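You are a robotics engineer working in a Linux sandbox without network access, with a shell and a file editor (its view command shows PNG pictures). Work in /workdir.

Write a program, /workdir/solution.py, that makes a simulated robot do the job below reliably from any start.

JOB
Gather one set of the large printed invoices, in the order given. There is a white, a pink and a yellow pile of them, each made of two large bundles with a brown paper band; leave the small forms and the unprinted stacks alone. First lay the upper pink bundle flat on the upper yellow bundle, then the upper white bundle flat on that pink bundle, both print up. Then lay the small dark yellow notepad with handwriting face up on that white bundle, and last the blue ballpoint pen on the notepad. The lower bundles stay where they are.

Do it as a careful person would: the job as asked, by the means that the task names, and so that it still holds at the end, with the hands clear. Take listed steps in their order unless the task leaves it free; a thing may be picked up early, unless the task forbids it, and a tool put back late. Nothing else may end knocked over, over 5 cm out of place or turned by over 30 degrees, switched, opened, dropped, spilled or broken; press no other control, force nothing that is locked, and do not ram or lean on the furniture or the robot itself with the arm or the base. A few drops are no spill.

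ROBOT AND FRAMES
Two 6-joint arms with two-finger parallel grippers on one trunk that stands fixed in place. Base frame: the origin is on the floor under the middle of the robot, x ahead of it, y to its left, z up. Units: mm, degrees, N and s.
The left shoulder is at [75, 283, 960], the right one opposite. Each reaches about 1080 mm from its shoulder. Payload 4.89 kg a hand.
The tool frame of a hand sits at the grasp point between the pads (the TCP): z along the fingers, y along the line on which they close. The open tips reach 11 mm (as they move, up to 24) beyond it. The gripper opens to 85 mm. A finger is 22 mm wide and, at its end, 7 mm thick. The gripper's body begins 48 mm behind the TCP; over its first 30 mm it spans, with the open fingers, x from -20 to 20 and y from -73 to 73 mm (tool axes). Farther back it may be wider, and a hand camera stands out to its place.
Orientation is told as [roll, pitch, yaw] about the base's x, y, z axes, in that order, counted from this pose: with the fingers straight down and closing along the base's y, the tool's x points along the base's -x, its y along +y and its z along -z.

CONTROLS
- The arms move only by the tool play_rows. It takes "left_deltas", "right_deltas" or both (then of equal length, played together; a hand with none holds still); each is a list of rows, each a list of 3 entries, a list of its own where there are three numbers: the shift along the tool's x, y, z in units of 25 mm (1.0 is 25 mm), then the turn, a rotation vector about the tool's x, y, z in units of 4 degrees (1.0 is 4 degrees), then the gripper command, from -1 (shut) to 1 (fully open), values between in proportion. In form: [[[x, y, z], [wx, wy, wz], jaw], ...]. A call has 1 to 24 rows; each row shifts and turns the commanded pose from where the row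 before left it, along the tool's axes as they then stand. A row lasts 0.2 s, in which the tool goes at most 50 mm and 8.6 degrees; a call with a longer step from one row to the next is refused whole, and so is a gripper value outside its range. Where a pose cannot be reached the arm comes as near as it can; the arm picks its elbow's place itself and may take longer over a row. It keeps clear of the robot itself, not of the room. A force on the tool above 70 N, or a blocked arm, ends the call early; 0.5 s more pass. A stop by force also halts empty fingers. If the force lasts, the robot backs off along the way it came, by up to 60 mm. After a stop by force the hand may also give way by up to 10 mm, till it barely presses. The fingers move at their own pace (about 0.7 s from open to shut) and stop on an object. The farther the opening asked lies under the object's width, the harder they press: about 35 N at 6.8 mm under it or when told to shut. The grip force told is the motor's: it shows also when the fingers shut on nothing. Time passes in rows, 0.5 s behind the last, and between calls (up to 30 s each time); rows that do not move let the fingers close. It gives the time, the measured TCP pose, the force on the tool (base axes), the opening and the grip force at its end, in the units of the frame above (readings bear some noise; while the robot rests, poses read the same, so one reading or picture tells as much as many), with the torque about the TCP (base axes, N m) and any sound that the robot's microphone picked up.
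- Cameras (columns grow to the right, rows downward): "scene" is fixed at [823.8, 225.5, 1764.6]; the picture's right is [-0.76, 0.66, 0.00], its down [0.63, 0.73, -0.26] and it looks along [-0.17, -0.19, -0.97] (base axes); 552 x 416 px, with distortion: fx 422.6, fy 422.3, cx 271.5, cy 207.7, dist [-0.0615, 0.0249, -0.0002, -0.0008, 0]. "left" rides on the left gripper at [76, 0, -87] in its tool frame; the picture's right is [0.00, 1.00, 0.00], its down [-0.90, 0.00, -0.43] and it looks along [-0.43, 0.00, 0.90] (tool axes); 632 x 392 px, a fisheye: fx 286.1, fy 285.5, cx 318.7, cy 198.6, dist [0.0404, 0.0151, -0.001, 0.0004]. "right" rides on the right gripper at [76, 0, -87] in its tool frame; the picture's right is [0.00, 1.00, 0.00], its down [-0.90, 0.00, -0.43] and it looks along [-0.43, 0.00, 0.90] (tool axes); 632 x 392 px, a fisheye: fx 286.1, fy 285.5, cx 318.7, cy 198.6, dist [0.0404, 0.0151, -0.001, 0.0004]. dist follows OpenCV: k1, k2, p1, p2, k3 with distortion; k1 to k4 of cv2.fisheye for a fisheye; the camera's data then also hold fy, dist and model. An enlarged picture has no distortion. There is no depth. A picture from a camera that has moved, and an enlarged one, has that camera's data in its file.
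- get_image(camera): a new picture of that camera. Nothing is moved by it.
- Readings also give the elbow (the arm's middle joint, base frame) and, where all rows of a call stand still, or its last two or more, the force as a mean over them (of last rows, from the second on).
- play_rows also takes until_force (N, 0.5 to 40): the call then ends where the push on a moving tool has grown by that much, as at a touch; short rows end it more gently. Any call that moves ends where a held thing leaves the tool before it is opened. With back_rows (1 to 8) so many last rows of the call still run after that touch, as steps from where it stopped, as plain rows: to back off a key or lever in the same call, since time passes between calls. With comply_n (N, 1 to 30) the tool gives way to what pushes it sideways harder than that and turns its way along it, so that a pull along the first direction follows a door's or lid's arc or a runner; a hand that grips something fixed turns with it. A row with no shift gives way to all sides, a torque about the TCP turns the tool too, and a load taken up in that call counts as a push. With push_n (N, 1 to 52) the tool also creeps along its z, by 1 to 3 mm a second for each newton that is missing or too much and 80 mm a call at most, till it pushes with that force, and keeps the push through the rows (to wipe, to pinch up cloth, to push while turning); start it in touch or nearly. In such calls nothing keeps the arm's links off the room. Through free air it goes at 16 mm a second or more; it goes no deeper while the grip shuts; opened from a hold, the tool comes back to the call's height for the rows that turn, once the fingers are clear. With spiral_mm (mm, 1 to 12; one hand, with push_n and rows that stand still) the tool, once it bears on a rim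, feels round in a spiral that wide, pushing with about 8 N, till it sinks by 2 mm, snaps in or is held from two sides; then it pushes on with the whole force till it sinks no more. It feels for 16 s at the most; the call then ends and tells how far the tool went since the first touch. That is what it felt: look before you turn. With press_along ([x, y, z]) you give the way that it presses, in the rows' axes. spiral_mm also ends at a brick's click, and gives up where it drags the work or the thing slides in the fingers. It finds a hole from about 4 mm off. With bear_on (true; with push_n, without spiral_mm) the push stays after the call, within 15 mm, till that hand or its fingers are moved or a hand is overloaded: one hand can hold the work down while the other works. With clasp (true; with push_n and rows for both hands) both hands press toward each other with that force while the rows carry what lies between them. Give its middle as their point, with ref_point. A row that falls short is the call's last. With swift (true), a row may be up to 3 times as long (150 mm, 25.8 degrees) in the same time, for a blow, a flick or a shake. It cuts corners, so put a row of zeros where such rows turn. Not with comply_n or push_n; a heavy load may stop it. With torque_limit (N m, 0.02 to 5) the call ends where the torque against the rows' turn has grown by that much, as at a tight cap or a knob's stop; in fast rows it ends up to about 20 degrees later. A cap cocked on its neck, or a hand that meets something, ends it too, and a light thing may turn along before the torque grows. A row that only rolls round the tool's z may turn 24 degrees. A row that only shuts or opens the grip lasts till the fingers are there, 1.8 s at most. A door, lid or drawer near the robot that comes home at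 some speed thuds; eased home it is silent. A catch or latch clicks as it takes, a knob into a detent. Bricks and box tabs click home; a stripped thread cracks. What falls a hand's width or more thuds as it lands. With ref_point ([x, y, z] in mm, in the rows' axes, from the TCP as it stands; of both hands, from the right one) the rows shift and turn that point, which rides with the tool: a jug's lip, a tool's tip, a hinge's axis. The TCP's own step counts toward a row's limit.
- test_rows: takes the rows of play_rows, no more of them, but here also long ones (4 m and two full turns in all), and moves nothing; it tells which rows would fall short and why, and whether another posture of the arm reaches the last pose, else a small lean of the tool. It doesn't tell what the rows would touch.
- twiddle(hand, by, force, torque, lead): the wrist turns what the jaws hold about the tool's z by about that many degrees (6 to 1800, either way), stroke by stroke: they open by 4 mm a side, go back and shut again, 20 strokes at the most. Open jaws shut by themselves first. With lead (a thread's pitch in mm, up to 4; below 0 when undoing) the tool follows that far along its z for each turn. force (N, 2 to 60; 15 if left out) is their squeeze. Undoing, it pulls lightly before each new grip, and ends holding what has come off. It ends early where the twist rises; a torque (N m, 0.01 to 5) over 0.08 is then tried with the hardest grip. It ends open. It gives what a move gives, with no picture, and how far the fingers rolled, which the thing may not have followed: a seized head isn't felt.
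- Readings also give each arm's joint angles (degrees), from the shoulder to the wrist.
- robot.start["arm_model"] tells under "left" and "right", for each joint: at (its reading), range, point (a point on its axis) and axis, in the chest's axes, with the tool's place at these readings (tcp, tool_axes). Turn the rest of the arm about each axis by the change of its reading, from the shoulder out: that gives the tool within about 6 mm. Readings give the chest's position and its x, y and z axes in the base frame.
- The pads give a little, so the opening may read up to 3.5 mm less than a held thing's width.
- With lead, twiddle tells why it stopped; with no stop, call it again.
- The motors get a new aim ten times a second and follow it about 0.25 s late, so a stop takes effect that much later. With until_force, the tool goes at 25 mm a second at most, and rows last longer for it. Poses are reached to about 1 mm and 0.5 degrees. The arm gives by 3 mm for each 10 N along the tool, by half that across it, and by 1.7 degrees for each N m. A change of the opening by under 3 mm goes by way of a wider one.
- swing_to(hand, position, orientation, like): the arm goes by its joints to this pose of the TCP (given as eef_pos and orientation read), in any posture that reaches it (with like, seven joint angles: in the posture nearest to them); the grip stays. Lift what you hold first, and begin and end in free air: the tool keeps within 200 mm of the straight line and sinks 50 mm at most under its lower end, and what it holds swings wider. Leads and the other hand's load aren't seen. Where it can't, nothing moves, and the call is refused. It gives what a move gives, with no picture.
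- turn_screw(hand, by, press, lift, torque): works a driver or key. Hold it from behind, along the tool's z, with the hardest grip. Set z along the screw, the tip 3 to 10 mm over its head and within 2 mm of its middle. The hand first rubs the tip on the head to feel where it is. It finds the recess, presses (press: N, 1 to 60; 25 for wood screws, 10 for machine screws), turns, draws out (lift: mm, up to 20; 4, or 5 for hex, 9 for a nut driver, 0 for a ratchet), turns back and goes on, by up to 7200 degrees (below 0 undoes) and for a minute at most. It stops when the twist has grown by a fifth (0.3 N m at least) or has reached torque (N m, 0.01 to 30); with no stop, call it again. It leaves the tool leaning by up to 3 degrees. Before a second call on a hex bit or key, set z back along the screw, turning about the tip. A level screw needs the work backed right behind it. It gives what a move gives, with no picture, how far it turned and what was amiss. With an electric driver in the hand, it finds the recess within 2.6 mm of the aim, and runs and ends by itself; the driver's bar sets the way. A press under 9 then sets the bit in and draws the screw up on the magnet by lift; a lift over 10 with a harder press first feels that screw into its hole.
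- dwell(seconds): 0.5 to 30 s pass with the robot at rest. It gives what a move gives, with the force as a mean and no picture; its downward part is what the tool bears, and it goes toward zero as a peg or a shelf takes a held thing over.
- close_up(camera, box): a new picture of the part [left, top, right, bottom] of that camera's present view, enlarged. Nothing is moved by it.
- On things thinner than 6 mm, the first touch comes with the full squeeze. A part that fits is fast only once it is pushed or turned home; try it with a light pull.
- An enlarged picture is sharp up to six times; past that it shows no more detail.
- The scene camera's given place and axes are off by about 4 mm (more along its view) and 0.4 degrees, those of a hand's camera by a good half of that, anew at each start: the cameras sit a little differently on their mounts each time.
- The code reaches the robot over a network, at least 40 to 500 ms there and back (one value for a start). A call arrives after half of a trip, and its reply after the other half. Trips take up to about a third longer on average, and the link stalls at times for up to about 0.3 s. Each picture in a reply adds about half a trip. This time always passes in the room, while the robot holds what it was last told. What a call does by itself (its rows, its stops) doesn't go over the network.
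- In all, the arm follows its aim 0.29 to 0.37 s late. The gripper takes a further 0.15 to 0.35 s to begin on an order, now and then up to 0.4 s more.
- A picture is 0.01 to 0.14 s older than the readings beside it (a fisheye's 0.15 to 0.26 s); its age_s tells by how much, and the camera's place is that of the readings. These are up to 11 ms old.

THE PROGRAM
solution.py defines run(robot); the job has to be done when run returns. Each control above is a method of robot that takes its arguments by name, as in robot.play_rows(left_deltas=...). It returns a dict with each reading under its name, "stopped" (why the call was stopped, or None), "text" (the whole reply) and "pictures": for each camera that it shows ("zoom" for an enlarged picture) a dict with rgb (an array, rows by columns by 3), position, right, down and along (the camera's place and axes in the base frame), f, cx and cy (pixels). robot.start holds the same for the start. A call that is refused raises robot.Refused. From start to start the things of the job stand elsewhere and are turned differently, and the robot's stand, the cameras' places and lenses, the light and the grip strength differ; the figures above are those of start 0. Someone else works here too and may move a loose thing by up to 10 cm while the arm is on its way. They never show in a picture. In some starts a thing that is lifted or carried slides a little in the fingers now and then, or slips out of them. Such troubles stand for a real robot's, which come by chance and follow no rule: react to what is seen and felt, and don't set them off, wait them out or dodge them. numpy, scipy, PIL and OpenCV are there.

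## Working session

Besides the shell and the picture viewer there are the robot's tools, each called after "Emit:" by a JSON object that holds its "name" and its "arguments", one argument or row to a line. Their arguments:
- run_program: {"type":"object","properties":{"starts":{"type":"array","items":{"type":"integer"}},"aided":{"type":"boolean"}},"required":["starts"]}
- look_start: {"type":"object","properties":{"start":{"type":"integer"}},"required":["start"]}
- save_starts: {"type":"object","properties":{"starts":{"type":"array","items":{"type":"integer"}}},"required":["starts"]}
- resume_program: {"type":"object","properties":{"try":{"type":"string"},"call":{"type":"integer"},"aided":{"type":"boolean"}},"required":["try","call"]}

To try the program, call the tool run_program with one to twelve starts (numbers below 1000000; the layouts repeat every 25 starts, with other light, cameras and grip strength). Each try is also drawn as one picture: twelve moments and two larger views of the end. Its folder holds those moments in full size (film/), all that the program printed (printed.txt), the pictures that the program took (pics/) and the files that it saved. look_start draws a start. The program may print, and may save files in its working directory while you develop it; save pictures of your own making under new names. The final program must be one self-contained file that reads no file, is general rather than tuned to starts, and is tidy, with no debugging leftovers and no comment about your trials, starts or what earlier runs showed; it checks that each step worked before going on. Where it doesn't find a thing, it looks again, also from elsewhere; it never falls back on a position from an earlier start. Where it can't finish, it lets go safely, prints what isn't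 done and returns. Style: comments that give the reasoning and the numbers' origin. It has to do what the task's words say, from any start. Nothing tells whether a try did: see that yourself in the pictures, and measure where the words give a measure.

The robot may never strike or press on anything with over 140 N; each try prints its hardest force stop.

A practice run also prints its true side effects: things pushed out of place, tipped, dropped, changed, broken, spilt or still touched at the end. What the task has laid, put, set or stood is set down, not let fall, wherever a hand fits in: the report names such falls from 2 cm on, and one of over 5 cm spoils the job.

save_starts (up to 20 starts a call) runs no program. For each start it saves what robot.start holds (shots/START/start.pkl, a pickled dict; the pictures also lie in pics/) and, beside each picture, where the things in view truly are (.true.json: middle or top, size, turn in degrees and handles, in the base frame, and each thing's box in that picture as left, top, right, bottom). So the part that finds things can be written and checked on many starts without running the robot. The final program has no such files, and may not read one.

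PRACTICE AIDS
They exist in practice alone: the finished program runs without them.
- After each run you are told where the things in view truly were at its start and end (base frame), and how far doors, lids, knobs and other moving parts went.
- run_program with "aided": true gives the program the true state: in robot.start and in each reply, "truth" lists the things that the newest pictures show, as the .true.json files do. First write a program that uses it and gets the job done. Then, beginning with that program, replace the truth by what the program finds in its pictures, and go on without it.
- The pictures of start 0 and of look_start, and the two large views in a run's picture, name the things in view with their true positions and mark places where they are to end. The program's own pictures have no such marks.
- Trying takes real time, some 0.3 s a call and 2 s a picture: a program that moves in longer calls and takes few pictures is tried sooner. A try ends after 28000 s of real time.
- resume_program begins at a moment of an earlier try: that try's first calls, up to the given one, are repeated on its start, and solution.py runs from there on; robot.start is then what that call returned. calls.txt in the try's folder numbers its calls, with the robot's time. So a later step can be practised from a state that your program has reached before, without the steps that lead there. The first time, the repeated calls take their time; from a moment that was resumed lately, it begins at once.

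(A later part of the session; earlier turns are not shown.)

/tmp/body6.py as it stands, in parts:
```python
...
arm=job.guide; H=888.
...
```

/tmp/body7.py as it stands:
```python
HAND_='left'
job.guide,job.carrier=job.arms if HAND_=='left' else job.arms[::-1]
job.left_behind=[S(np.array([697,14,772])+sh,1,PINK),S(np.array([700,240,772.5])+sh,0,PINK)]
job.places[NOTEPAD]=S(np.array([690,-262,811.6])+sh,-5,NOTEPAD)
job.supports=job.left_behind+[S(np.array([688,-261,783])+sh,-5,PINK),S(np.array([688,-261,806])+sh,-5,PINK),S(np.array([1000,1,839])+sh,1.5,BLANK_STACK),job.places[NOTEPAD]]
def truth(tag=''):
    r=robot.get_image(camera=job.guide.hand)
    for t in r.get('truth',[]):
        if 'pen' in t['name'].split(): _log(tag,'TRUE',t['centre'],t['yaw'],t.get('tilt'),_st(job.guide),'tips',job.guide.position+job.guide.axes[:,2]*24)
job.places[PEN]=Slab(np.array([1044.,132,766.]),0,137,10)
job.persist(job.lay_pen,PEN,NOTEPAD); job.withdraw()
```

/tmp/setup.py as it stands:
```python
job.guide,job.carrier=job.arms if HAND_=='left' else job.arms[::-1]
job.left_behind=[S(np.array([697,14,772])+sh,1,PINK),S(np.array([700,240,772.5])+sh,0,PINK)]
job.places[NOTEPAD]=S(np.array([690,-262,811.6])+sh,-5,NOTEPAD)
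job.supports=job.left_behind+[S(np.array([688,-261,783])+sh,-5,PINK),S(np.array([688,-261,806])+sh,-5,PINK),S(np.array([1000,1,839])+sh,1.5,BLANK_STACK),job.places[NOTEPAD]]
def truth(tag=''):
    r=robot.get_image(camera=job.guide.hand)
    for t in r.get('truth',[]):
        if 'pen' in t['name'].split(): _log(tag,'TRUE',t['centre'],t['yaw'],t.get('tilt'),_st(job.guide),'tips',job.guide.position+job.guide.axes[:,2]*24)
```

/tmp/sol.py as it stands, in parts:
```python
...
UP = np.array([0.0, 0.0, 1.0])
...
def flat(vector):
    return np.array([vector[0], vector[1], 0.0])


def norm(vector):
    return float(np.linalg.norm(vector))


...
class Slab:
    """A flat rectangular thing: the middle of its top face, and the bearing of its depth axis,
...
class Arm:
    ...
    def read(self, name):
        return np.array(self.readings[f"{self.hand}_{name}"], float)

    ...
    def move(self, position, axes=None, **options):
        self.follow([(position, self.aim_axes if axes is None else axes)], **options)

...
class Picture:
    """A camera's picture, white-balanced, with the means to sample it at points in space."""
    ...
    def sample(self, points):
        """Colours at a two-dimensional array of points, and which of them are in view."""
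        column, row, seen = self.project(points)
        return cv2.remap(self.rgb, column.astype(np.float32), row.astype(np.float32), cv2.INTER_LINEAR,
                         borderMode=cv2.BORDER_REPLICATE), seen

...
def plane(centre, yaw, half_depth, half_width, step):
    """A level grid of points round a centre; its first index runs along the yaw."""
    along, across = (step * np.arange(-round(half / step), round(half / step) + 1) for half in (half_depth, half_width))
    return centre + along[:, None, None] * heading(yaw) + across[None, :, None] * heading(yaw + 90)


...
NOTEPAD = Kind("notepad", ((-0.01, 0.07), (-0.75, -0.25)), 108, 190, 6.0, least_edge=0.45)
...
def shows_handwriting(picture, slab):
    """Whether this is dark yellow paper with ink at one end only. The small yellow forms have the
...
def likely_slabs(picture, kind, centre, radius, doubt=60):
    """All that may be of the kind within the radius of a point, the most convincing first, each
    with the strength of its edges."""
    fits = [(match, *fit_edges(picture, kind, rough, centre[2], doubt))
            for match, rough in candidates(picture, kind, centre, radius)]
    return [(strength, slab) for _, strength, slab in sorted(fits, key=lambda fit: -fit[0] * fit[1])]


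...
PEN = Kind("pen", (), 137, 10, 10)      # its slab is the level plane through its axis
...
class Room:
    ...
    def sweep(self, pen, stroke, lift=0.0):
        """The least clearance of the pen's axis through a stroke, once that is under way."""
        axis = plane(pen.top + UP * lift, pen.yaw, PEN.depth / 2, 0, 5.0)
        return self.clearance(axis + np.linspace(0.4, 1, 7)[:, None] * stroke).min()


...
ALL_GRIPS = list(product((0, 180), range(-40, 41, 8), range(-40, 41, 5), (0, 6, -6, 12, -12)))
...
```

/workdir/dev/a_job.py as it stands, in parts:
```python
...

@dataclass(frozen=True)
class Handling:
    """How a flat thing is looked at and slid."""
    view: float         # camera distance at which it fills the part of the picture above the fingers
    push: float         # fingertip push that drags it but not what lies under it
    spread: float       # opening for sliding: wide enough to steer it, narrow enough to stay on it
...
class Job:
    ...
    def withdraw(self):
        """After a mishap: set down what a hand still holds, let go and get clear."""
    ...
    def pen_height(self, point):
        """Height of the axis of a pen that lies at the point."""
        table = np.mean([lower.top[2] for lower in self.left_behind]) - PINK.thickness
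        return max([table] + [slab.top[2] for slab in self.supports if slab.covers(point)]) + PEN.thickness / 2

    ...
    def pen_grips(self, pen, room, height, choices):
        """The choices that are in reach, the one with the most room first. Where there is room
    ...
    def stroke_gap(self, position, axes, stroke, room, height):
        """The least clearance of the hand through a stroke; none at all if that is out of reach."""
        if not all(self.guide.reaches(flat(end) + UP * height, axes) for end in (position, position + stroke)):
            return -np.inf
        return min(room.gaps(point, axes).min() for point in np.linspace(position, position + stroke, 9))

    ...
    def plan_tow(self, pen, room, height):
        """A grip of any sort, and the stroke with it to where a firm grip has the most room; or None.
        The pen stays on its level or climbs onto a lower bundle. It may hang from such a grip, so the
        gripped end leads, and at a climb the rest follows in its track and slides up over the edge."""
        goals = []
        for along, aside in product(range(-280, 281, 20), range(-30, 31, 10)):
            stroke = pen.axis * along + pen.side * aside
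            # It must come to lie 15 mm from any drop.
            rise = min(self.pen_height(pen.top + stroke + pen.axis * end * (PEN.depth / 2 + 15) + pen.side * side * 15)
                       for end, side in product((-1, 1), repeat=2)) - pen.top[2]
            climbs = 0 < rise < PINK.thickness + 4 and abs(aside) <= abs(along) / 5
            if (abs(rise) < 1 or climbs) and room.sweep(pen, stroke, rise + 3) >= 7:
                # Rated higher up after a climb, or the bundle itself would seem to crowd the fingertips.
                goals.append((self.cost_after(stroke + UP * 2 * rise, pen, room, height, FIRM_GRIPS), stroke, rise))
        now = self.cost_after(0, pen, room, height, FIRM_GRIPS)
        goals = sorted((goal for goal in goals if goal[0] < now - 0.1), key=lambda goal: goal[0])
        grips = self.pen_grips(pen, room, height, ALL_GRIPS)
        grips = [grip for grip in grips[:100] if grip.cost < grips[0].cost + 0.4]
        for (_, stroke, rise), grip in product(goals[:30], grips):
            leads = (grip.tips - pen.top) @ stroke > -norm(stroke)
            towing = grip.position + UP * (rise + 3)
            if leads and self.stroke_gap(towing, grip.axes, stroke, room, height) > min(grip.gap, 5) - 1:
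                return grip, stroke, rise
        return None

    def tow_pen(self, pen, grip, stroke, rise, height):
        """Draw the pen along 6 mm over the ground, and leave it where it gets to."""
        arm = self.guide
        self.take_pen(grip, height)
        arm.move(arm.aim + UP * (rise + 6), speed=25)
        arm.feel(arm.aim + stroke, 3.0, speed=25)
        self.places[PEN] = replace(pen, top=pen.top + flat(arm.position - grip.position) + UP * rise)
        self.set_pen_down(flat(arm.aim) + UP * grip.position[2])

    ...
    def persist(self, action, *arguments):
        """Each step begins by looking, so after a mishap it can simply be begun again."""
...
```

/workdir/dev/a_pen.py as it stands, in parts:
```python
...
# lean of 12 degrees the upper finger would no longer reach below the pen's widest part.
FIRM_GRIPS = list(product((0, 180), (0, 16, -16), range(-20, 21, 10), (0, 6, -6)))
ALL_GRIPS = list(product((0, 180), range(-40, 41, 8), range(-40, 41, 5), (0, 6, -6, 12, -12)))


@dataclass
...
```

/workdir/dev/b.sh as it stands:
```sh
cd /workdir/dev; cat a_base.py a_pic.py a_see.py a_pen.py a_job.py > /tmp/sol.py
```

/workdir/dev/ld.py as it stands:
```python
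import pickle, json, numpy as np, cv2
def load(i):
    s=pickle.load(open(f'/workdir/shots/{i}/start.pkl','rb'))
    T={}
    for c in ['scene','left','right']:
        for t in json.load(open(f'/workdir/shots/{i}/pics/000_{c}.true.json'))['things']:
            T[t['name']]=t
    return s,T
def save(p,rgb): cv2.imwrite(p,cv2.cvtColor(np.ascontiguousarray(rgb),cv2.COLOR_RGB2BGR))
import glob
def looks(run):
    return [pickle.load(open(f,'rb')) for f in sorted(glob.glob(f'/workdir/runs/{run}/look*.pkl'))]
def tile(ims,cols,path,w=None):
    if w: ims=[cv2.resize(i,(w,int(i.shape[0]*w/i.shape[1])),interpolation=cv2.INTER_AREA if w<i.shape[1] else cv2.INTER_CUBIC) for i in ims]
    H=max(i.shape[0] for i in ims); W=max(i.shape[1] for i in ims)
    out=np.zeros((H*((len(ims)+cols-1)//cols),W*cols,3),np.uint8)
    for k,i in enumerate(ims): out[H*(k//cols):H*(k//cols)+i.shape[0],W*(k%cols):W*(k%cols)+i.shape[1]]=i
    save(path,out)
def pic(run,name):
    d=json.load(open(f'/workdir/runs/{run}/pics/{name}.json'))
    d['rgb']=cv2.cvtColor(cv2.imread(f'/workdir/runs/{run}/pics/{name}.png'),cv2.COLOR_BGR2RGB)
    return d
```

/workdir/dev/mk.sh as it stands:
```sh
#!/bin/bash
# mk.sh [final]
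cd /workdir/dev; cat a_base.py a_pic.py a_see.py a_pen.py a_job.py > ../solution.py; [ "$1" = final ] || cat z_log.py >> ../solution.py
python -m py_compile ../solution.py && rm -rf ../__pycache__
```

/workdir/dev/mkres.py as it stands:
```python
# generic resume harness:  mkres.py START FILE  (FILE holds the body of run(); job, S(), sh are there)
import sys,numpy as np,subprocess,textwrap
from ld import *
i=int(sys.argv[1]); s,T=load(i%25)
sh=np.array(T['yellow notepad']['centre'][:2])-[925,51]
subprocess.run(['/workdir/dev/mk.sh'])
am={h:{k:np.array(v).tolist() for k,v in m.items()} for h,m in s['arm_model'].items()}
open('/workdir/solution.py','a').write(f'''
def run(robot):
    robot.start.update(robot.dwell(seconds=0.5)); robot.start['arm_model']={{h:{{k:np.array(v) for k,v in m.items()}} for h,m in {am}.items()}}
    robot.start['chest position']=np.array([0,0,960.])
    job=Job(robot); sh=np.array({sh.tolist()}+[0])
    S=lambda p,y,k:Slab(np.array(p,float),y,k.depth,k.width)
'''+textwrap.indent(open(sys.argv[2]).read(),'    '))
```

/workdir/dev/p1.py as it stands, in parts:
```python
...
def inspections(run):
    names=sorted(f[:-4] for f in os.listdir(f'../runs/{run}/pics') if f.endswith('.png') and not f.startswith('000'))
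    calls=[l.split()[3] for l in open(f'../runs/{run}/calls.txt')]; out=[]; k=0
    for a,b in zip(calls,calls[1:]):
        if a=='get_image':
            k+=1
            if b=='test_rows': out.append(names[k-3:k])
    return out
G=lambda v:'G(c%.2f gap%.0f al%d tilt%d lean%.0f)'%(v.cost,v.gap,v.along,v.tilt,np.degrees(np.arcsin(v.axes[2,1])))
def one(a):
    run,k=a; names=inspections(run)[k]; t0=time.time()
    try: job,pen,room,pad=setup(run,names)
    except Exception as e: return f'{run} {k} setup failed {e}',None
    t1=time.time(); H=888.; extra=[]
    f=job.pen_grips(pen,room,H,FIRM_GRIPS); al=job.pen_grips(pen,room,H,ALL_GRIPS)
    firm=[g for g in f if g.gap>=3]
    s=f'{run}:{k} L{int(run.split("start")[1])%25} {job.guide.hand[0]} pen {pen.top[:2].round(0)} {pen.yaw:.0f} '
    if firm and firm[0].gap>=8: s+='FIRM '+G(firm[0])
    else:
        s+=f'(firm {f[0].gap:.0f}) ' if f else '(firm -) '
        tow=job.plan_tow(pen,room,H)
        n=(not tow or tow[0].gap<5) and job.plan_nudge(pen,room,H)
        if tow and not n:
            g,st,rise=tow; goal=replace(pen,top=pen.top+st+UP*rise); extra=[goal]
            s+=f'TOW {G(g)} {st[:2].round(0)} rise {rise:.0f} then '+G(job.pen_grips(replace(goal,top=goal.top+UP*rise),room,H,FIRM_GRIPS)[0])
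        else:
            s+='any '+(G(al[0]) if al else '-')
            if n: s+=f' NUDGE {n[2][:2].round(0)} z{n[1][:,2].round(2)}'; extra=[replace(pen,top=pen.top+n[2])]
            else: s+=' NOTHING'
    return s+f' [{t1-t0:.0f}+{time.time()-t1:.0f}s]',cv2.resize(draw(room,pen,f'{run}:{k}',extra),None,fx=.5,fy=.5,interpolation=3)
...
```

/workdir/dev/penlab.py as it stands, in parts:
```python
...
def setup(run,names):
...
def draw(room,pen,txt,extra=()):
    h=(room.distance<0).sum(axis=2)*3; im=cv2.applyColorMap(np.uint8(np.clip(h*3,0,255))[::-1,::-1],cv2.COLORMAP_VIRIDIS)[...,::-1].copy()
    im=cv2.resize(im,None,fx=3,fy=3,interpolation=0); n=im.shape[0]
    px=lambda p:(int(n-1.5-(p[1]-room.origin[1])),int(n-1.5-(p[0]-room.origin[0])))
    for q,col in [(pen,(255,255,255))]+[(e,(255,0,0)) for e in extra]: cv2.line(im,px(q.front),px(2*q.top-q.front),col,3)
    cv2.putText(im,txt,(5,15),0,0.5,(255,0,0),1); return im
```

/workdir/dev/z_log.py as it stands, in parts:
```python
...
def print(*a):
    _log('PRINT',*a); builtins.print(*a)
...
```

```bash
cd /workdir; d=$(ls -d runs/*_start152 | tail -1); echo $d; cat $d/log.txt | grep 'TRIAL\|TRUE\|HELD\|LOST' | sed 's/left p.* w/w/' | cut -c1-120
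cd dev; (echo "HAND_='left'"; cat /tmp/setup.py; cat <<'EOF'
job.places[PEN]=Slab(np.array([1044.,132,766.]),0,137,10)
job.persist(job.lay_pen,PEN,NOTEPAD); job.withdraw()
EOF
) > /tmp/body7.py; python mkres.py 157 /tmp/body7.py
```

```text
runs/040_start152
486 TRIAL -16 20 6
499 pinched TRUE [698.0, 141.0, 777.0] 3.0 92 w11.8 tips [682.8 140.2 777.1]
503 lifted TRUE [697.0, 140.0, 866.0] 3.0 92 w11.8 tips [682.3 139.2 866.2]
508 moved TRUE [696.0, 141.0, 864.0] 3.0 92 w11.8 tips [681.8 140.3 864.9]
519 HELD
522 TRIAL 16 -20 6
536 pinched TRUE [697.0, 141.0, 777.0] 4.0 89 w9.3 tips [713.6 141.1 777.2]
540 lifted TRUE [697.0, 140.0, 865.0] 4.0 89 w9.3 tips [713.5 140.4 866. ]
545 moved TRUE [697.0, 141.0, 866.0] 4.0 89 w9.3 tips [713.3 140.9 866. ]
556 HELD
559 TRIAL -16 20 -6
572 pinched TRUE [698.0, 142.0, 777.0] 4.0 90 w12.0 tips [682.2 140.5 777.4]
576 LOST the left hand did not get to [674. 143. 888.] (stopped in row 11 (left hand): the held thing left the tool; the
584 TRIAL 16 -20 -6
597 pinched TRUE [693.0, 141.0, 777.0] 3.0 91 w9.8 tips [709.5 141.2 777.4]
601 lifted TRUE [693.0, 141.0, 866.0] 3.0 91 w9.8 tips [709.  141.3 866.8]
606 moved TRUE [693.0, 141.0, 866.0] 3.0 91 w9.8 tips [709.8 140.8 866. ]
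617 HELD
620 TRIAL -16 20 0
634 pinched TRUE [694.0, 140.0, 777.0] 4.0 93 w11.9 tips [676.9 138.4 776.1]
638 lifted TRUE [694.0, 140.0, 865.0] 4.0 93 w11.9 tips [677.  137.8 864.2]
643 moved TRUE [692.0, 140.0, 865.0] 4.0 93 w11.9 tips [675.7 138.5 864.5]
654 HELD
657 TRIAL -16 10 6
670 pinched TRUE [694.0, 141.0, 777.0] 4.0 89 w11.8 tips [677.1 139.9 775.3]
674 lifted TRUE [692.0, 142.0, 866.0] 4.0 89 w11.8 tips [675.6 140.5 864.3]
679 moved TRUE [693.0, 142.0, 867.0] 4.0 89 w11.8 tips [675.9 141.1 865.2]
690 HELD
693 TRIAL -16 20 6
706 pinched TRUE [693.0, 142.0, 777.0] 4.0 88 w11.8 tips [675.  140.9 777.3]
710 LOST the left hand did not get to [669. 138. 888.] (stopped in row 11 (left hand): the held thing left the tool; the
717 TRIAL 16 -20 -6
730 pinched TRUE [683.0, 145.0, 777.0] 2.0 92 w9.6 tips [698.7 144.7 777.3]
734 lifted TRUE [684.0, 145.0, 866.0] 2.0 92 w9.6 tips [699.  144.2 866.5]
739 moved TRUE [682.0, 145.0, 866.0] 2.0 92 w9.6 tips [697.9 144.4 866.3]
750 HELD
```

Emit:
{"name": "resume_program", "arguments": {
  "try": "031_start157",
  "call": 160
}}

```text
start 157: the program ran to its end; ended at 631 s after 101 calls; force stops 0; side effects: none; picture: runs/041_start157/film.png
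truly, at the start (base frame, mm): banded pink invoice bundle 01257 middle [746.0, -37.0, 777.0], turned -89.0 degrees; banded yellow invoice bundle 01257 middle [738.0, -313.0, 777.0], turned -96.0 degrees; banded white invoice bundle 01257 middle [752.0, 191.0, 778.0], turned -90.0 degrees; yellow notepad middle [975.0, 1.0, 842.0], turned -90.0 degrees; blue ballpoint pen middle [975.0, 134.0, 766.0], turned -180.0 degrees; banded yellow invoice bundle 01401 middle [739.0, -312.0, 766.0], turned -96.0 degrees; banded pink invoice bundle 01401 middle [747.0, -36.0, 766.0], turned -89.0 degrees; banded white invoice bundle 01401 middle [750.0, 190.0, 766.0], turned -90.0 degrees
truly, at the end (base frame, mm): banded pink invoice bundle 01257 middle [740.0, -313.0, 788.0], turned -95.0 degrees; banded yellow invoice bundle 01257 middle [739.0, -313.0, 777.0], turned -95.0 degrees; banded white invoice bundle 01257 middle [740.0, -313.0, 800.0], turned -95.0 degrees; yellow notepad middle [744.0, -315.0, 809.0], turned -95.0 degrees; blue ballpoint pen middle [739.0, -317.0, 817.0], turned -95.0 degrees; banded yellow invoice bundle 01401 middle [739.0, -312.0, 766.0], turned -95.0 degrees; face-down pink sheet 01248 middle [762.0, -574.0, 793.0], its own corners [[613.0, -668.0, 793.0], [633.0, -453.0, 793.0], [911.0, -480.0, 793.0], [890.0, -695.0, 793.0]], 100% lying open; gathered invoice stack middle [755.0, -568.0, 784.0], turned -96.0 degrees; gathered invoice stack middle [748.0, -562.0, 768.0], turned -97.0 degrees; face-down pink sheet 01249 middle [753.0, -603.0, 794.0], its own corners [[593.0, -677.0, 794.0], [641.0, -467.0, 794.0], [913.0, -529.0, 794.0], [864.0, -740.0, 792.0]], 100% lying open; face-down yellow sheet 01249 middle [766.0, -597.0, 794.0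], its own corners [[606.0, -671.0, 794.0], [654.0, -461.0, 793.0], [926.0, -523.0, 793.0], [877.0, -734.0, 792.0]], 100% lying open
the left hand did not get to [759. -36. 888.] (stopped in row 16 (left hand): the held thing left the tool; the commanded pose is now the measured one)
```

```bash
cd /workdir; d=$(ls -d runs/*_start157 | tail -1); echo $d; cat $d/log.txt | grep -v '    fit' | grep -v ' spot \|set_jaws\|check_hold'| sed 's/(S([^)]*), , 888.0)//' | cut -c1-170
```

```text
runs/041_start157
392 inspect_pen () -> (S([1043.2  131.8  765.8] 0.0), ) 
392 plan_tow  -> (G(c24.46 gap-12 [994.9 136.8 789.3] al-40 tilt20 lean-12), [-240.    0.    0.], 11.8) 
392 plan_nudge  -> ([1029.7  133.   799.1], z[0.49, -0.17, -0.85], [ 0. 20.  0.]) 
410 feel ([1029.7  133.   789.1], 2.5) -> True left p[1030.1  131.6  794.8] F[-0.8 -0.4  0.9] M[0.0, -0.01, 0.0] w4.6
412 rub ([1029.7  153.   794.8], z[0.49, -0.17, -0.85], 4.0) -> None left p[1030.1  151.9  793.5] F[0.  0.9 3. ] M[-0.04, 0.03, 0.01] w4.5
432 inspect_pen () -> (S([1044.1  142.5  765.8] 0.0), ) 
432 plan_tow  -> (G(c9.47 gap-7 [1003.8  147.5  789.3] al-32 tilt20 lean-12), [-240.   20.    0.], 11.8) 
432 plan_nudge  -> ([1030.6  143.7  799.1], z[0.49, -0.17, -0.85], [ 0. 20.  0.]) 
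450 feel ([1030.6  143.7  789.1], 2.5) -> True left p[1028.6  142.3  795. ] F[ 0.1 -0.3  1.5] M[-0.01, -0.02, -0.03] w3.2
452 rub ([1030.6  163.7  795. ], z[0.49, -0.17, -0.85], 4.0) -> None left p[1028.8  162.7  793.5] F[-1.   0.2  3.4] M[-0.08, 0.03, -0.08] w3.2
471 inspect_pen () -> (S([1045.4  148.1  765.8] 1.0), ) 
471 plan_tow  -> (G(c4.89 gap-4 [1005.   152.4  789.3] al-32 tilt20 lean-12), [-240.    -4.2    0. ], 11.8) 
471 plan_nudge  -> ([1030.2  144.9  797.5], z[0.57, 0.01, -0.82], [-0.3 20.   0. ]) 
490 feel ([1030.2  144.9  787.5], 2.5) -> True left p[1031.9  143.7  794.8] F[0.9 0.2 1. ] M[0.03, 0.04, -0.04] w4.3
492 rub ([1029.9  164.9  794.8], z[0.57, 0.01, -0.82], 4.0) -> None left p[1031.6  163.2  793.6] F[-0.7 -0.4  3.3] M[0.01, -0.02, 0.04] w4.3
512 inspect_pen () -> (S([1047.3  167.8  765.8] 1.3), ) 
512 plan_tow  -> None 
512 plan_nudge  -> None 
512 plan_pen G(c1.96 gap0 [1020.9  169.6  788.5] al-16 tilt25 lean-6) ([ 737.3 -285.4  850.2], z[0.15, -0.44, -0.89])
526 feel ([1020.9  169.6  783.5], 3.0) -> True left p[1022.   169.   787.9] F[ 0.2 -0.5  1.7] M[0.02, -0.01, 0.03] w20.3
532 tipping 0
537 STOPPED stopped in row 16 (left hand): the held thing left the tool; the commanded pose is now the measured one left p[759.8 -38.  886.7] F[ 0.   0.5 -0.2] M[-0.02, 0
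left_eef_pos: [759.8, -38.0, 886.7]
left_orientation: [13.4, -24.2, -100.6]
left_force: [0.0, 0.5, -0.2]
left_mean force: [-0.68, 0.05, 0.11]
left_moment: [-0.02, 0.01, -0.01]
left_grip_width: 0.0
left_grasp_force: 26.3
left_joint angles: [17.8, 44.9, 0.0, 74.0, 136.4, 68.5, -76.6]
left
537 PRINT the left hand did not get to [759. -36. 888.] (stopped in row 16 (left hand): the held thing left the tool; the commanded pose is now the measured one)
548 withdraw () -> None 
579 inspect_pen () -> (S([799.5 -42.6 777. ] -87.0), ) 
579 plan_pen G(c0.00 gap32 [799.5 -42.6 796.3] al0 tilt0 lean0) ([ 740.  -312.   845.9], z[0.0, 0.0, -1.0])
589 feel ([799.5 -42.6 791.3], 3.0) -> True right p[800.4 -42.7 796. ] F[-0.7  0.2  0.3] M[-0.02, 0.0, 0.01] w19.7
594 tipping 0
602 tipping 0
609 feel ([ 740.  -312.   827.9], 2.5) -> True right p[ 739.5 -313.7  836.2] F[-0.6  0.4  1.1] M[0.01, 0.05, -0.02] w9.2
631 withdraw () -> None 
```

```bash
cd /workdir/dev
cat > /tmp/q.py <<'EOF'
import sys; sys.path.insert(0,'/workdir/dev')
from p1 import *
run='041_start157'; names=inspections(run)[0]; print(names)
job,pen,room,pad=setup(run,names); H=888.
al=job.pen_grips(pen,room,H,ALL_GRIPS); print(pen,[G(g) for g in al[:12]])
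for aside in range(-30,31,10):
    st=pen.axis*-240+pen.side*aside
    print(aside,round(room.sweep(pen,st,14.8)),[round(job.stroke_gap(g.position+UP*14.8,g.axes,st,room,H),0) for g in al[:12]],[round(job.stroke_gap(g.position+UP*30,g.axes,st,room,H),0) for g in al[:12]])
cv2.imwrite('v.png',draw(room,pen,'')[...,::-1])
EOF
python /tmp/q.py
```

```text
['303_right']
Slab(top=array([ 738.73758552, -318.30503687,  816.6       ]), yaw=np.float64(85.0), depth=137, width=10) ['G(c0.00 gap68 al0 tilt0 lean0)', 'G(c0.00 gap65 al0 tilt0 lean0)', 'G(c0.01 gap80 al0 tilt-5 lean0)', 'G(c0.01 gap76 al0 tilt-5 lean0)', 'G(c0.01 gap58 al0 tilt5 lean0)', 'G(c0.01 gap57 al0 tilt5 lean0)', 'G(c0.02 gap86 al0 tilt-10 lean0)', 'G(c0.02 gap80 al0 tilt-10 lean0)', 'G(c0.02 gap48 al0 tilt10 lean0)', 'G(c0.02 gap48 al0 tilt10 lean0)', 'G(c0.02 gap71 al8 tilt0 lean0)', 'G(c0.02 gap66 al8 tilt0 lean0)']
-30 -13 [np.float64(-18.0), np.float64(-18.0), np.float64(-18.0), np.float64(-18.0), np.float64(-18.0), np.float64(-18.0), np.float64(-18.0), np.float64(-18.0), np.float64(-18.0), np.float64(-18.0), np.float64(-18.0), np.float64(-18.0)] [np.float64(-3.0), np.float64(-3.0), np.float64(-3.0), np.float64(-3.0), np.float64(-3.0), np.float64(-3.0), np.float64(-3.0), np.float64(-3.0), np.float64(-3.0), np.float64(-3.0), np.float64(-3.0), np.float64(-3.0)]
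-20 -13 [np.float64(-18.0), np.float64(-18.0), np.float64(-18.0), np.float64(-18.0), np.float64(-18.0), np.float64(-18.0), np.float64(-18.0), np.float64(-18.0), np.float64(-18.0), np.float64(-18.0), np.float64(-18.0), np.float64(-18.0)] [np.float64(-3.0), np.float64(-3.0), np.float64(-3.0), np.float64(-3.0), np.float64(-3.0), np.float64(-3.0), np.float64(-3.0), np.float64(-3.0), np.float64(-3.0), np.float64(-3.0), np.float64(-3.0), np.float64(-3.0)]
-10 -13 [np.float64(-18.0), np.float64(-18.0), np.float64(-18.0), np.float64(-18.0), np.float64(-18.0), np.float64(-18.0), np.float64(-18.0), np.float64(-18.0), np.float64(-18.0), np.float64(-18.0), np.float64(-18.0), np.float64(-18.0)] [np.float64(-3.0), np.float64(-3.0), np.float64(-3.0), np.float64(-3.0), np.float64(-3.0), np.float64(-3.0), np.float64(-3.0), np.float64(-3.0), np.float64(-3.0), np.float64(-3.0), np.float64(-3.0), np.float64(-3.0)]
0 -13 [np.float64(-18.0), np.float64(-18.0), np.float64(-18.0), np.float64(-18.0), np.float64(-18.0), np.float64(-18.0), np.float64(-18.0), np.float64(-18.0), np.float64(-18.0), np.float64(-18.0), np.float64(-18.0), np.float64(-18.0)] [np.float64(-3.0), np.float64(-3.0), np.float64(-3.0), np.float64(-3.0), np.float64(-3.0), np.float64(-3.0), np.float64(-3.0), np.float64(-3.0), np.float64(-3.0), np.float64(-3.0), np.float64(-3.0), np.float64(-3.0)]
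10 -13 [np.float64(-18.0), np.float64(-18.0), np.float64(-18.0), np.float64(-18.0), np.float64(-18.0), np.float64(-18.0), np.float64(-18.0), np.float64(-18.0), np.float64(-18.0), np.float64(-18.0), np.float64(-18.0), np.float64(-18.0)] [np.float64(-3.0), np.float64(-3.0), np.float64(-3.0), np.float64(-3.0), np.float64(-3.0), np.float64(-3.0), np.float64(-3.0), np.float64(-3.0), np.float64(-3.0), np.float64(-3.0), np.float64(-3.0), np.float64(-3.0)]
20 -13 [np.float64(-18.0), np.float64(-18.0), np.float64(-18.0), np.float64(-18.0), np.float64(-18.0), np.float64(-18.0), np.float64(-18.0), np.float64(-18.0), np.float64(-18.0), np.float64(-18.0), np.float64(-18.0), np.float64(-18.0)] [np.float64(-3.0), np.float64(-3.0), np.float64(-3.0), np.float64(-3.0), np.float64(-3.0), np.float64(-3.0), np.float64(-3.0), np.float64(-3.0), np.float64(-3.0), np.float64(-3.0), np.float64(-3.0), np.float64(-3.0)]
30 -13 [np.float64(-18.0), np.float64(-18.0), np.float64(-18.0), np.float64(-18.0), np.float64(-18.0), np.float64(-18.0), np.float64(-18.0), np.float64(-18.0), np.float64(-18.0), np.float64(-18.0), np.float64(-18.0), np.float64(-18.0)] [np.float64(-3.0), np.float64(-3.0), np.float64(-3.0), np.float64(-3.0), np.float64(-3.0), np.float64(-3.0), np.float64(-3.0), np.float64(-3.0), np.float64(-3.0), np.float64(-3.0), np.float64(-3.0), np.float64(-3.0)]
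```

View /workdir/dev/v.png

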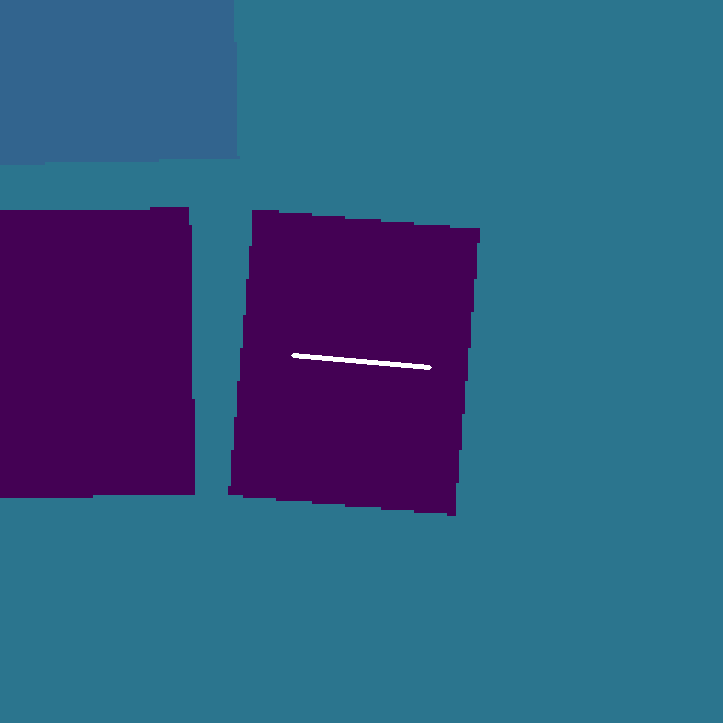

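```bash
cd /workdir/dev; sed -i 's/out=\[\]; k=0/out=[]; k=len(names)-calls.count("get_image")/; s/if b==.test_rows.: out/if b=="test_rows" and k>=3: out/' p1.py; sed -i 's/^for aside.*/for aside in range(-30,31,10):/; s/\[round(job.stroke_gap(\([^]]*\)H),0)/[round(max(-99,job.stroke_gap(\1H)))/g' /tmp/q.py; python /tmp/q.py
```

```text
['246_left', '248_left', '252_left']
Slab(top=array([1047.24677   ,  167.70972492,  765.5       ]), yaw=np.float64(1.3333333333333333), depth=137, width=10) ['G(c1.94 gap0 al-16 tilt25 lean-6)', 'G(c2.01 gap0 al-8 tilt25 lean-12)', 'G(c2.06 gap0 al-8 tilt30 lean-12)', 'G(c2.08 gap2 al0 tilt30 lean-12)', 'G(c2.14 gap1 al-8 tilt35 lean-12)', 'G(c2.42 gap0 al-24 tilt25 lean-6)', 'G(c2.52 gap0 al-16 tilt30 lean-12)', 'G(c2.54 gap-2 al0 tilt35 lean-12)', 'G(c2.68 gap-2 al-16 tilt25 lean-12)', 'G(c3.14 gap-3 al0 tilt40 lean-12)', 'G(c3.33 gap-3 al8 tilt40 lean-12)', 'G(c3.35 gap-2 al-24 tilt25 lean-12)']
-30 11 [-4, -3, -5, -1, -5, -3, -3, -5, -2, -7, -4, -2] [5, 6, 4, 5, 1, 5, 2, 4, 0, -1, 4, -1]
-20 11 [-2, -2, -4, -2, -4, -2, -4, -5, -4, -7, -3, -3] [4, 5, 4, 3, -1, 4, 1, 3, -1, 1, 2, -1]
-10 11 [-1, -3, -4, -4, -5, 1, -5, -4, -4, -6, -4, -4] [2, 5, 3, 3, -3, 2, 0, 3, -2, 2, 1, -2]
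0 11 [-2, -3, -5, -4, -6, -2, -6, -4, -5, -5, -5, -4] [0, 4, 3, 3, -3, 0, -2, 3, -2, 3, -2, -2]
10 11 [-4, -4, -5, -4, -7, -2, -6, -4, -5, -5, -5, -4] [-1, 0, -1, 0, -3, 0, -2, 0, -2, -1, -3, -2]
20 11 [-4, -6, -6, -5, -7, -3, -6, -5, -5, -5, -6, -5] [-1, -3, -3, -3, -3, -3, -3, -3, -3, -3, -5, -4]
30 11 [-5, -7, -6, -7, -8, -5, -7, -6, -7, -7, -8, -7] [-3, -5, -5, -5, -5, -4, -4, -4, -5, -4, -5, -6]
```

View /workdir/dev/v.png

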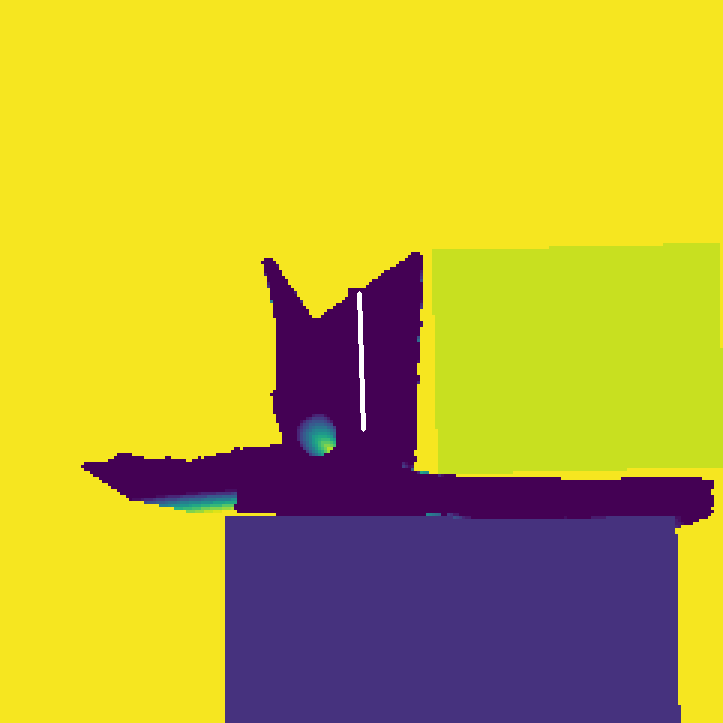

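```bash
cd /workdir/dev; python - <<'EOF'
s=open('a_job.py').read()
def rep(a,b):
    global s
    assert s.count(a)==1,(s.count(a),a)
    s=s.replace(a,b)
rep('''        for (_, stroke, rise), grip in product(goals[:30], grips):
            leads = (grip.tips - pen.top) @ stroke > -norm(stroke)
            towing = grip.position + UP * (rise + 3)
            if leads and self.stroke_gap(towing, grip.axes, stroke, room, height) > min(grip.gap, 5) - 1:
                return grip, stroke, rise
''','''        # It goes 6 mm over the ground, or 20 where the hand, which widens upward, must pass a narrow place.
        for hover, (_, stroke, rise), grip in product((6, 20), goals[:30], grips):
            leads = (grip.tips - pen.top) @ stroke > -norm(stroke)
            towing = grip.position + UP * (rise + hover - 3)
            if leads and self.stroke_gap(towing, grip.axes, stroke, room, height) > min(grip.gap, 5) - 1:
                return grip, stroke, rise + hover
''')
rep('''    def tow_pen(self, pen, grip, stroke, rise, height):
        """Draw the pen along 6 mm over the ground, and leave it where it gets to."""''','''    def tow_pen(self, pen, grip, stroke, lift, height):
        """Draw the pen along, and leave it where it gets to."""''')
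rep("arm.move(arm.aim + UP * (rise + 6), speed=25)","arm.move(arm.aim + UP * lift, speed=25)")
rep("pen.top + flat(arm.position - grip.position) + UP * rise)","pen.top + flat(arm.position - grip.position))")
rep('''"""A grip of any sort, and the stroke with it to where a firm grip has the most room; or None.''','''"""A grip of any sort, with the stroke and lift that lead to where a firm grip has room; or None.''')
open('a_job.py','w').write(s)
s=open('a_pen.py').read()
a=s.index('FIRM_GRIPS = '); b=s.index('\n\n\n@dataclass\nclass Grip')
s=s[:a]+'''ALL_GRIPS = list(product((0, 180), range(-40, 41, 8), range(-40, 41, 5), (0, 6, -6, 12, -12)))
FIRM_GRIPS = [(end, along, tilt, lean) for end, along, tilt, lean in ALL_GRIPS
              if abs(along) <= 16 and abs(tilt) <= 20 and abs(along) / 16 + abs(tilt) / 20 + abs(lean) / 6 <= 1.5]'''+s[b:]
open('a_pen.py','w').write(s)
s=open('p1.py').read()
rep("g,st,rise=tow;","g,st,lift=tow; rise=job.pen_height(pen.top+st)-pen.top[2];")
rep("rise {rise:.0f}","lift {lift:.0f}")
open('p1.py','w').write(s)
EOF
sh b.sh; python -c "
import sys; sys.path.insert(0,'/tmp'); import sol; print(len(sol.FIRM_GRIPS))"; time python p1.py 041/157:0 031/150 025/75 025/83 013/50 017/58 031/153:* 031/156 025/78:* 013/40 013/41 013/42 013/44 024/7:0,1,2 2>&1 | tail -30
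```

```text
102
multiprocessing.pool.RemoteTraceback: 
"""
Traceback (most recent call last):
  File "/workdir/dev/p1.py", line 13, in one
    run,k=a; names=inspections(run)[k]; t0=time.time()
                   ~~~~~~~~~~~^^^^^
  File "/workdir/dev/p1.py", line 4, in inspections
    names=sorted(f[:-4] for f in os.listdir(f'../runs/{run}/pics') if f.endswith('.png') and not f.startswith('000'))
                                 ~~~~~~~~~~^^^^^^^^^^^^^^^^^^^^^^^
FileNotFoundError: [Errno 2] No such file or directory: '../runs/013_start50/pics'
"""

The above exception was the direct cause of the following exception:

Traceback (most recent call last):
  File "/workdir/dev/p1.py", line 38, in <module>
    with Pool(2) as p: R=p.map(one,jobs,1)
                         ~~~~~^^^^^^^^^^^^
FileNotFoundError: [Errno 2] No such file or directory: '../runs/013_start50/pics'
real	0m55.691s
user	1m33.208s
sys	0m9.003s
```

```bash
cd /workdir/dev; time python p1.py 041/157:0 031/150 025/75 025/83 017/50 017/58 031/153:* 031/156 025/78:* 013/40 013/41 013/42 013/44 024/7:0,1,2 2>&1 | tail -30
```

```text
041_start157:0 L7 l pen [1047.  168.] 1 (firm -) TOW G(c1.94 gap0 al-16 tilt25 lean-6) [-260.   -6.] lift 32 then G(c0.06 gap14 al0 tilt0 lean0) [3+2s]
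031_start150:0 L0 l pen [876. 247.] 95 (firm 8) TOW G(c0.34 gap15 al24 tilt-10 lean0) [ -8. -21.] lift 6 then G(c0.48 gap8 al16 tilt0 lean0) [3+3s]
025_start75:0 L0 l pen [876. 247.] 94 FIRM G(c0.55 gap9 al16 tilt-10 lean0) [3+1s]
025_start83:0 L8 l pen [923. 257.] 90 (firm -4) TOW G(c0.49 gap11 al40 tilt0 lean6) [ -0. -20.] lift 6 then G(c0.53 gap9 al16 tilt0 lean0) [3+3s]
017_start50:0 L0 l pen [875. 245.] 94 FIRM G(c0.60 gap9 al16 tilt-10 lean0) [2+0s]
017_start58:0 L8 l pen [924. 257.] 90 (firm -3) TOW G(c0.40 gap13 al32 tilt-10 lean6) [ -0. -20.] lift 6 then G(c0.42 gap10 al16 tilt0 lean0) [3+3s]
031_start153:0 L3 l pen [860. 229.] 90 (firm -1) any G(c1.37 gap-0 al-32 tilt0 lean6) NUDGE [20. -0.] z[ 0.   -0.57 -0.82] [3+9s]
031_start153:1 L3 l pen [871. 230.] 90 FIRM G(c0.34 gap11 al16 tilt-10 lean0) [4+1s]
031_start156:0 L6 l pen [822. 213.] 74 (firm -3) TOW G(c0.25 gap14 al32 tilt-15 lean0) [ 6. 19.] lift 6 then G(c0.18 gap17 al16 tilt-10 lean0) [2+1s]
025_start78:0 L3 l pen [861. 226.] 90 (firm -1) any G(c1.38 gap-0 al-32 tilt0 lean6) NUDGE [20. -0.] z[ 0.   -0.57 -0.82] [3+9s]
025_start78:1 L3 l pen [868. 227.] 90 (firm 7) TOW G(c0.57 gap9 al-40 tilt-5 lean6) [10. 40.] lift 20 then G(c0.19 gap16 al8 tilt-5 lean0) [2+3s]
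025_start78:2 L3 l pen [878. 227.] 90 FIRM G(c0.18 gap17 al16 tilt-10 lean0) [3+1s]
013_start40:0 L15 l pen [922. 214.] 74 (firm -15) TOW G(c0.59 gap16 al32 tilt-10 lean-12) [ 1. 41.] lift 6 then G(c0.20 gap12 al0 tilt-10 lean0) [3+1s]
013_start41:0 L16 l pen [923. 162.] 74 (firm -17) TOW G(c0.58 gap16 al32 tilt-10 lean-12) [ 1. 41.] lift 6 then G(c0.26 gap12 al0 tilt-10 lean-6) [3+1s]
013_start42:0 L17 l pen [873. 113.] 74 (firm -3) TOW G(c0.29 gap16 al32 tilt-15 lean0) [ 6. 19.] lift 6 then G(c0.24 gap16 al16 tilt-10 lean0) [3+2s]
013_start44:0 L19 l pen [871. 163.] 75 (firm -6) TOW G(c0.23 gap20 al40 tilt-10 lean0) [ 5. 19.] lift 6 then G(c0.24 gap16 al16 tilt-10 lean0) [3+1s]
024_start7:0 L7 r pen [914.  17.] -80 (firm -) any G(c20.11 gap-12 al-16 tilt-15 lean12) NOTHING [3+1s]
024_start7:1 L7 l pen [914.  17.] -80 (firm -21) any G(c3.53 gap-0 al40 tilt-40 lean-12) NUDGE [ -2. 122.] z[ 0.2  -0.14 -0.97] [3+2s]
024_start7:2 L7 r pen [914.  17.] -80 (firm -) any G(c21.59 gap-11 al-32 tilt-20 lean12) NOTHING [3+1s]
real	0m51.102s
user	1m28.466s
sys	0m9.115s
```

```bash
cd /workdir/dev; cat > /tmp/q.py <<'EOF'
import sys; sys.path.insert(0,'/workdir/dev')
from bench import *
run='031_start151'; s,T=load(1); w=np.array(T['yellow notepad']['centre'])+[0,0,3]; print(w)
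names=sorted(f[:-4] for f in os.listdir(f'../runs/{run}/pics') if f.endswith('.png') and not f.startswith('000'))
for n in names:
    if 255<=int(n[:3])<=400 and 'scene' not in n:
        P=Picture(pic(run,n),True)
        if P.sample(plane(w,0,54,95,5))[1].mean()<0.9: continue
        L=likely_slabs(P,NOTEPAD,w,190)
        print(n,round(norm(P.position-w)),[(round(a,2),b.top.round(0).tolist(),round(b.yaw),bool(shows_handwriting(P,b))) for a,b in L[:2]])
EOF
python /tmp/q.py | head -30; ./mk.sh; awk 'length>120' /tmp/sol.py
```

```text
[925.  51. 845.]
259_right 584 [(np.float64(0.5), [904.0, 39.0, 863.0], -1, True)]
279_right 621 [(np.float64(0.64), [917.0, 38.0, 851.0], 0, True), (np.float64(0.19), [961.0, 93.0, 843.0], -76, False)]
283_right 227 [(np.float64(0.58), [926.0, 53.0, 842.0], 0, True), (np.float64(0.27), [1003.0, -76.0, 845.0], 88, False)]
285_right 294 [(np.float64(0.68), [921.0, 54.0, 845.0], 0, True), (np.float64(0.36), [914.0, -31.0, 852.0], -1, False)]
287_right 334 [(np.float64(0.7), [923.0, 52.0, 845.0], 0, True), (np.float64(0.43), [971.0, -67.0, 876.0], -89, False)]
297_right 341 [(np.float64(0.71), [903.0, 51.0, 845.0], 1, True), (np.float64(0.22), [997.0, 159.0, 834.0], -58, True)]
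299_right 341 [(np.float64(0.71), [905.0, 52.0, 843.0], 1, True)]
301_right 339 [(np.float64(0.7), [903.0, 48.0, 845.0], 1, True), (np.float64(0.25), [946.0, 92.0, 845.0], -82, False)]
307_right 293 [(np.float64(0.69), [902.0, 52.0, 845.0], 1, True), (np.float64(0.33), [903.0, -36.0, 845.0], 1, False)]
311_right 356 [(np.float64(0.7), [905.0, 47.0, 845.0], 1, True), (np.float64(0.22), [928.0, -55.0, 842.0], 20, False)]
324_right 305 [(np.float64(0.62), [905.0, 52.0, 843.0], 1, True), (np.float64(0.27), [928.0, 53.0, 905.0], -89, True)]
330_right 416 [(np.float64(0.69), [898.0, 46.0, 848.0], 0, True)]
345_right 341 [(np.float64(0.69), [903.0, 50.0, 845.0], 1, True), (np.float64(0.42), [968.0, -68.0, 876.0], -89, False)]
354_right 336 [(np.float64(0.7), [903.0, 50.0, 845.0], 1, True), (np.float64(0.42), [970.0, -69.0, 874.0], -88, False)]
398_right 292 []
```

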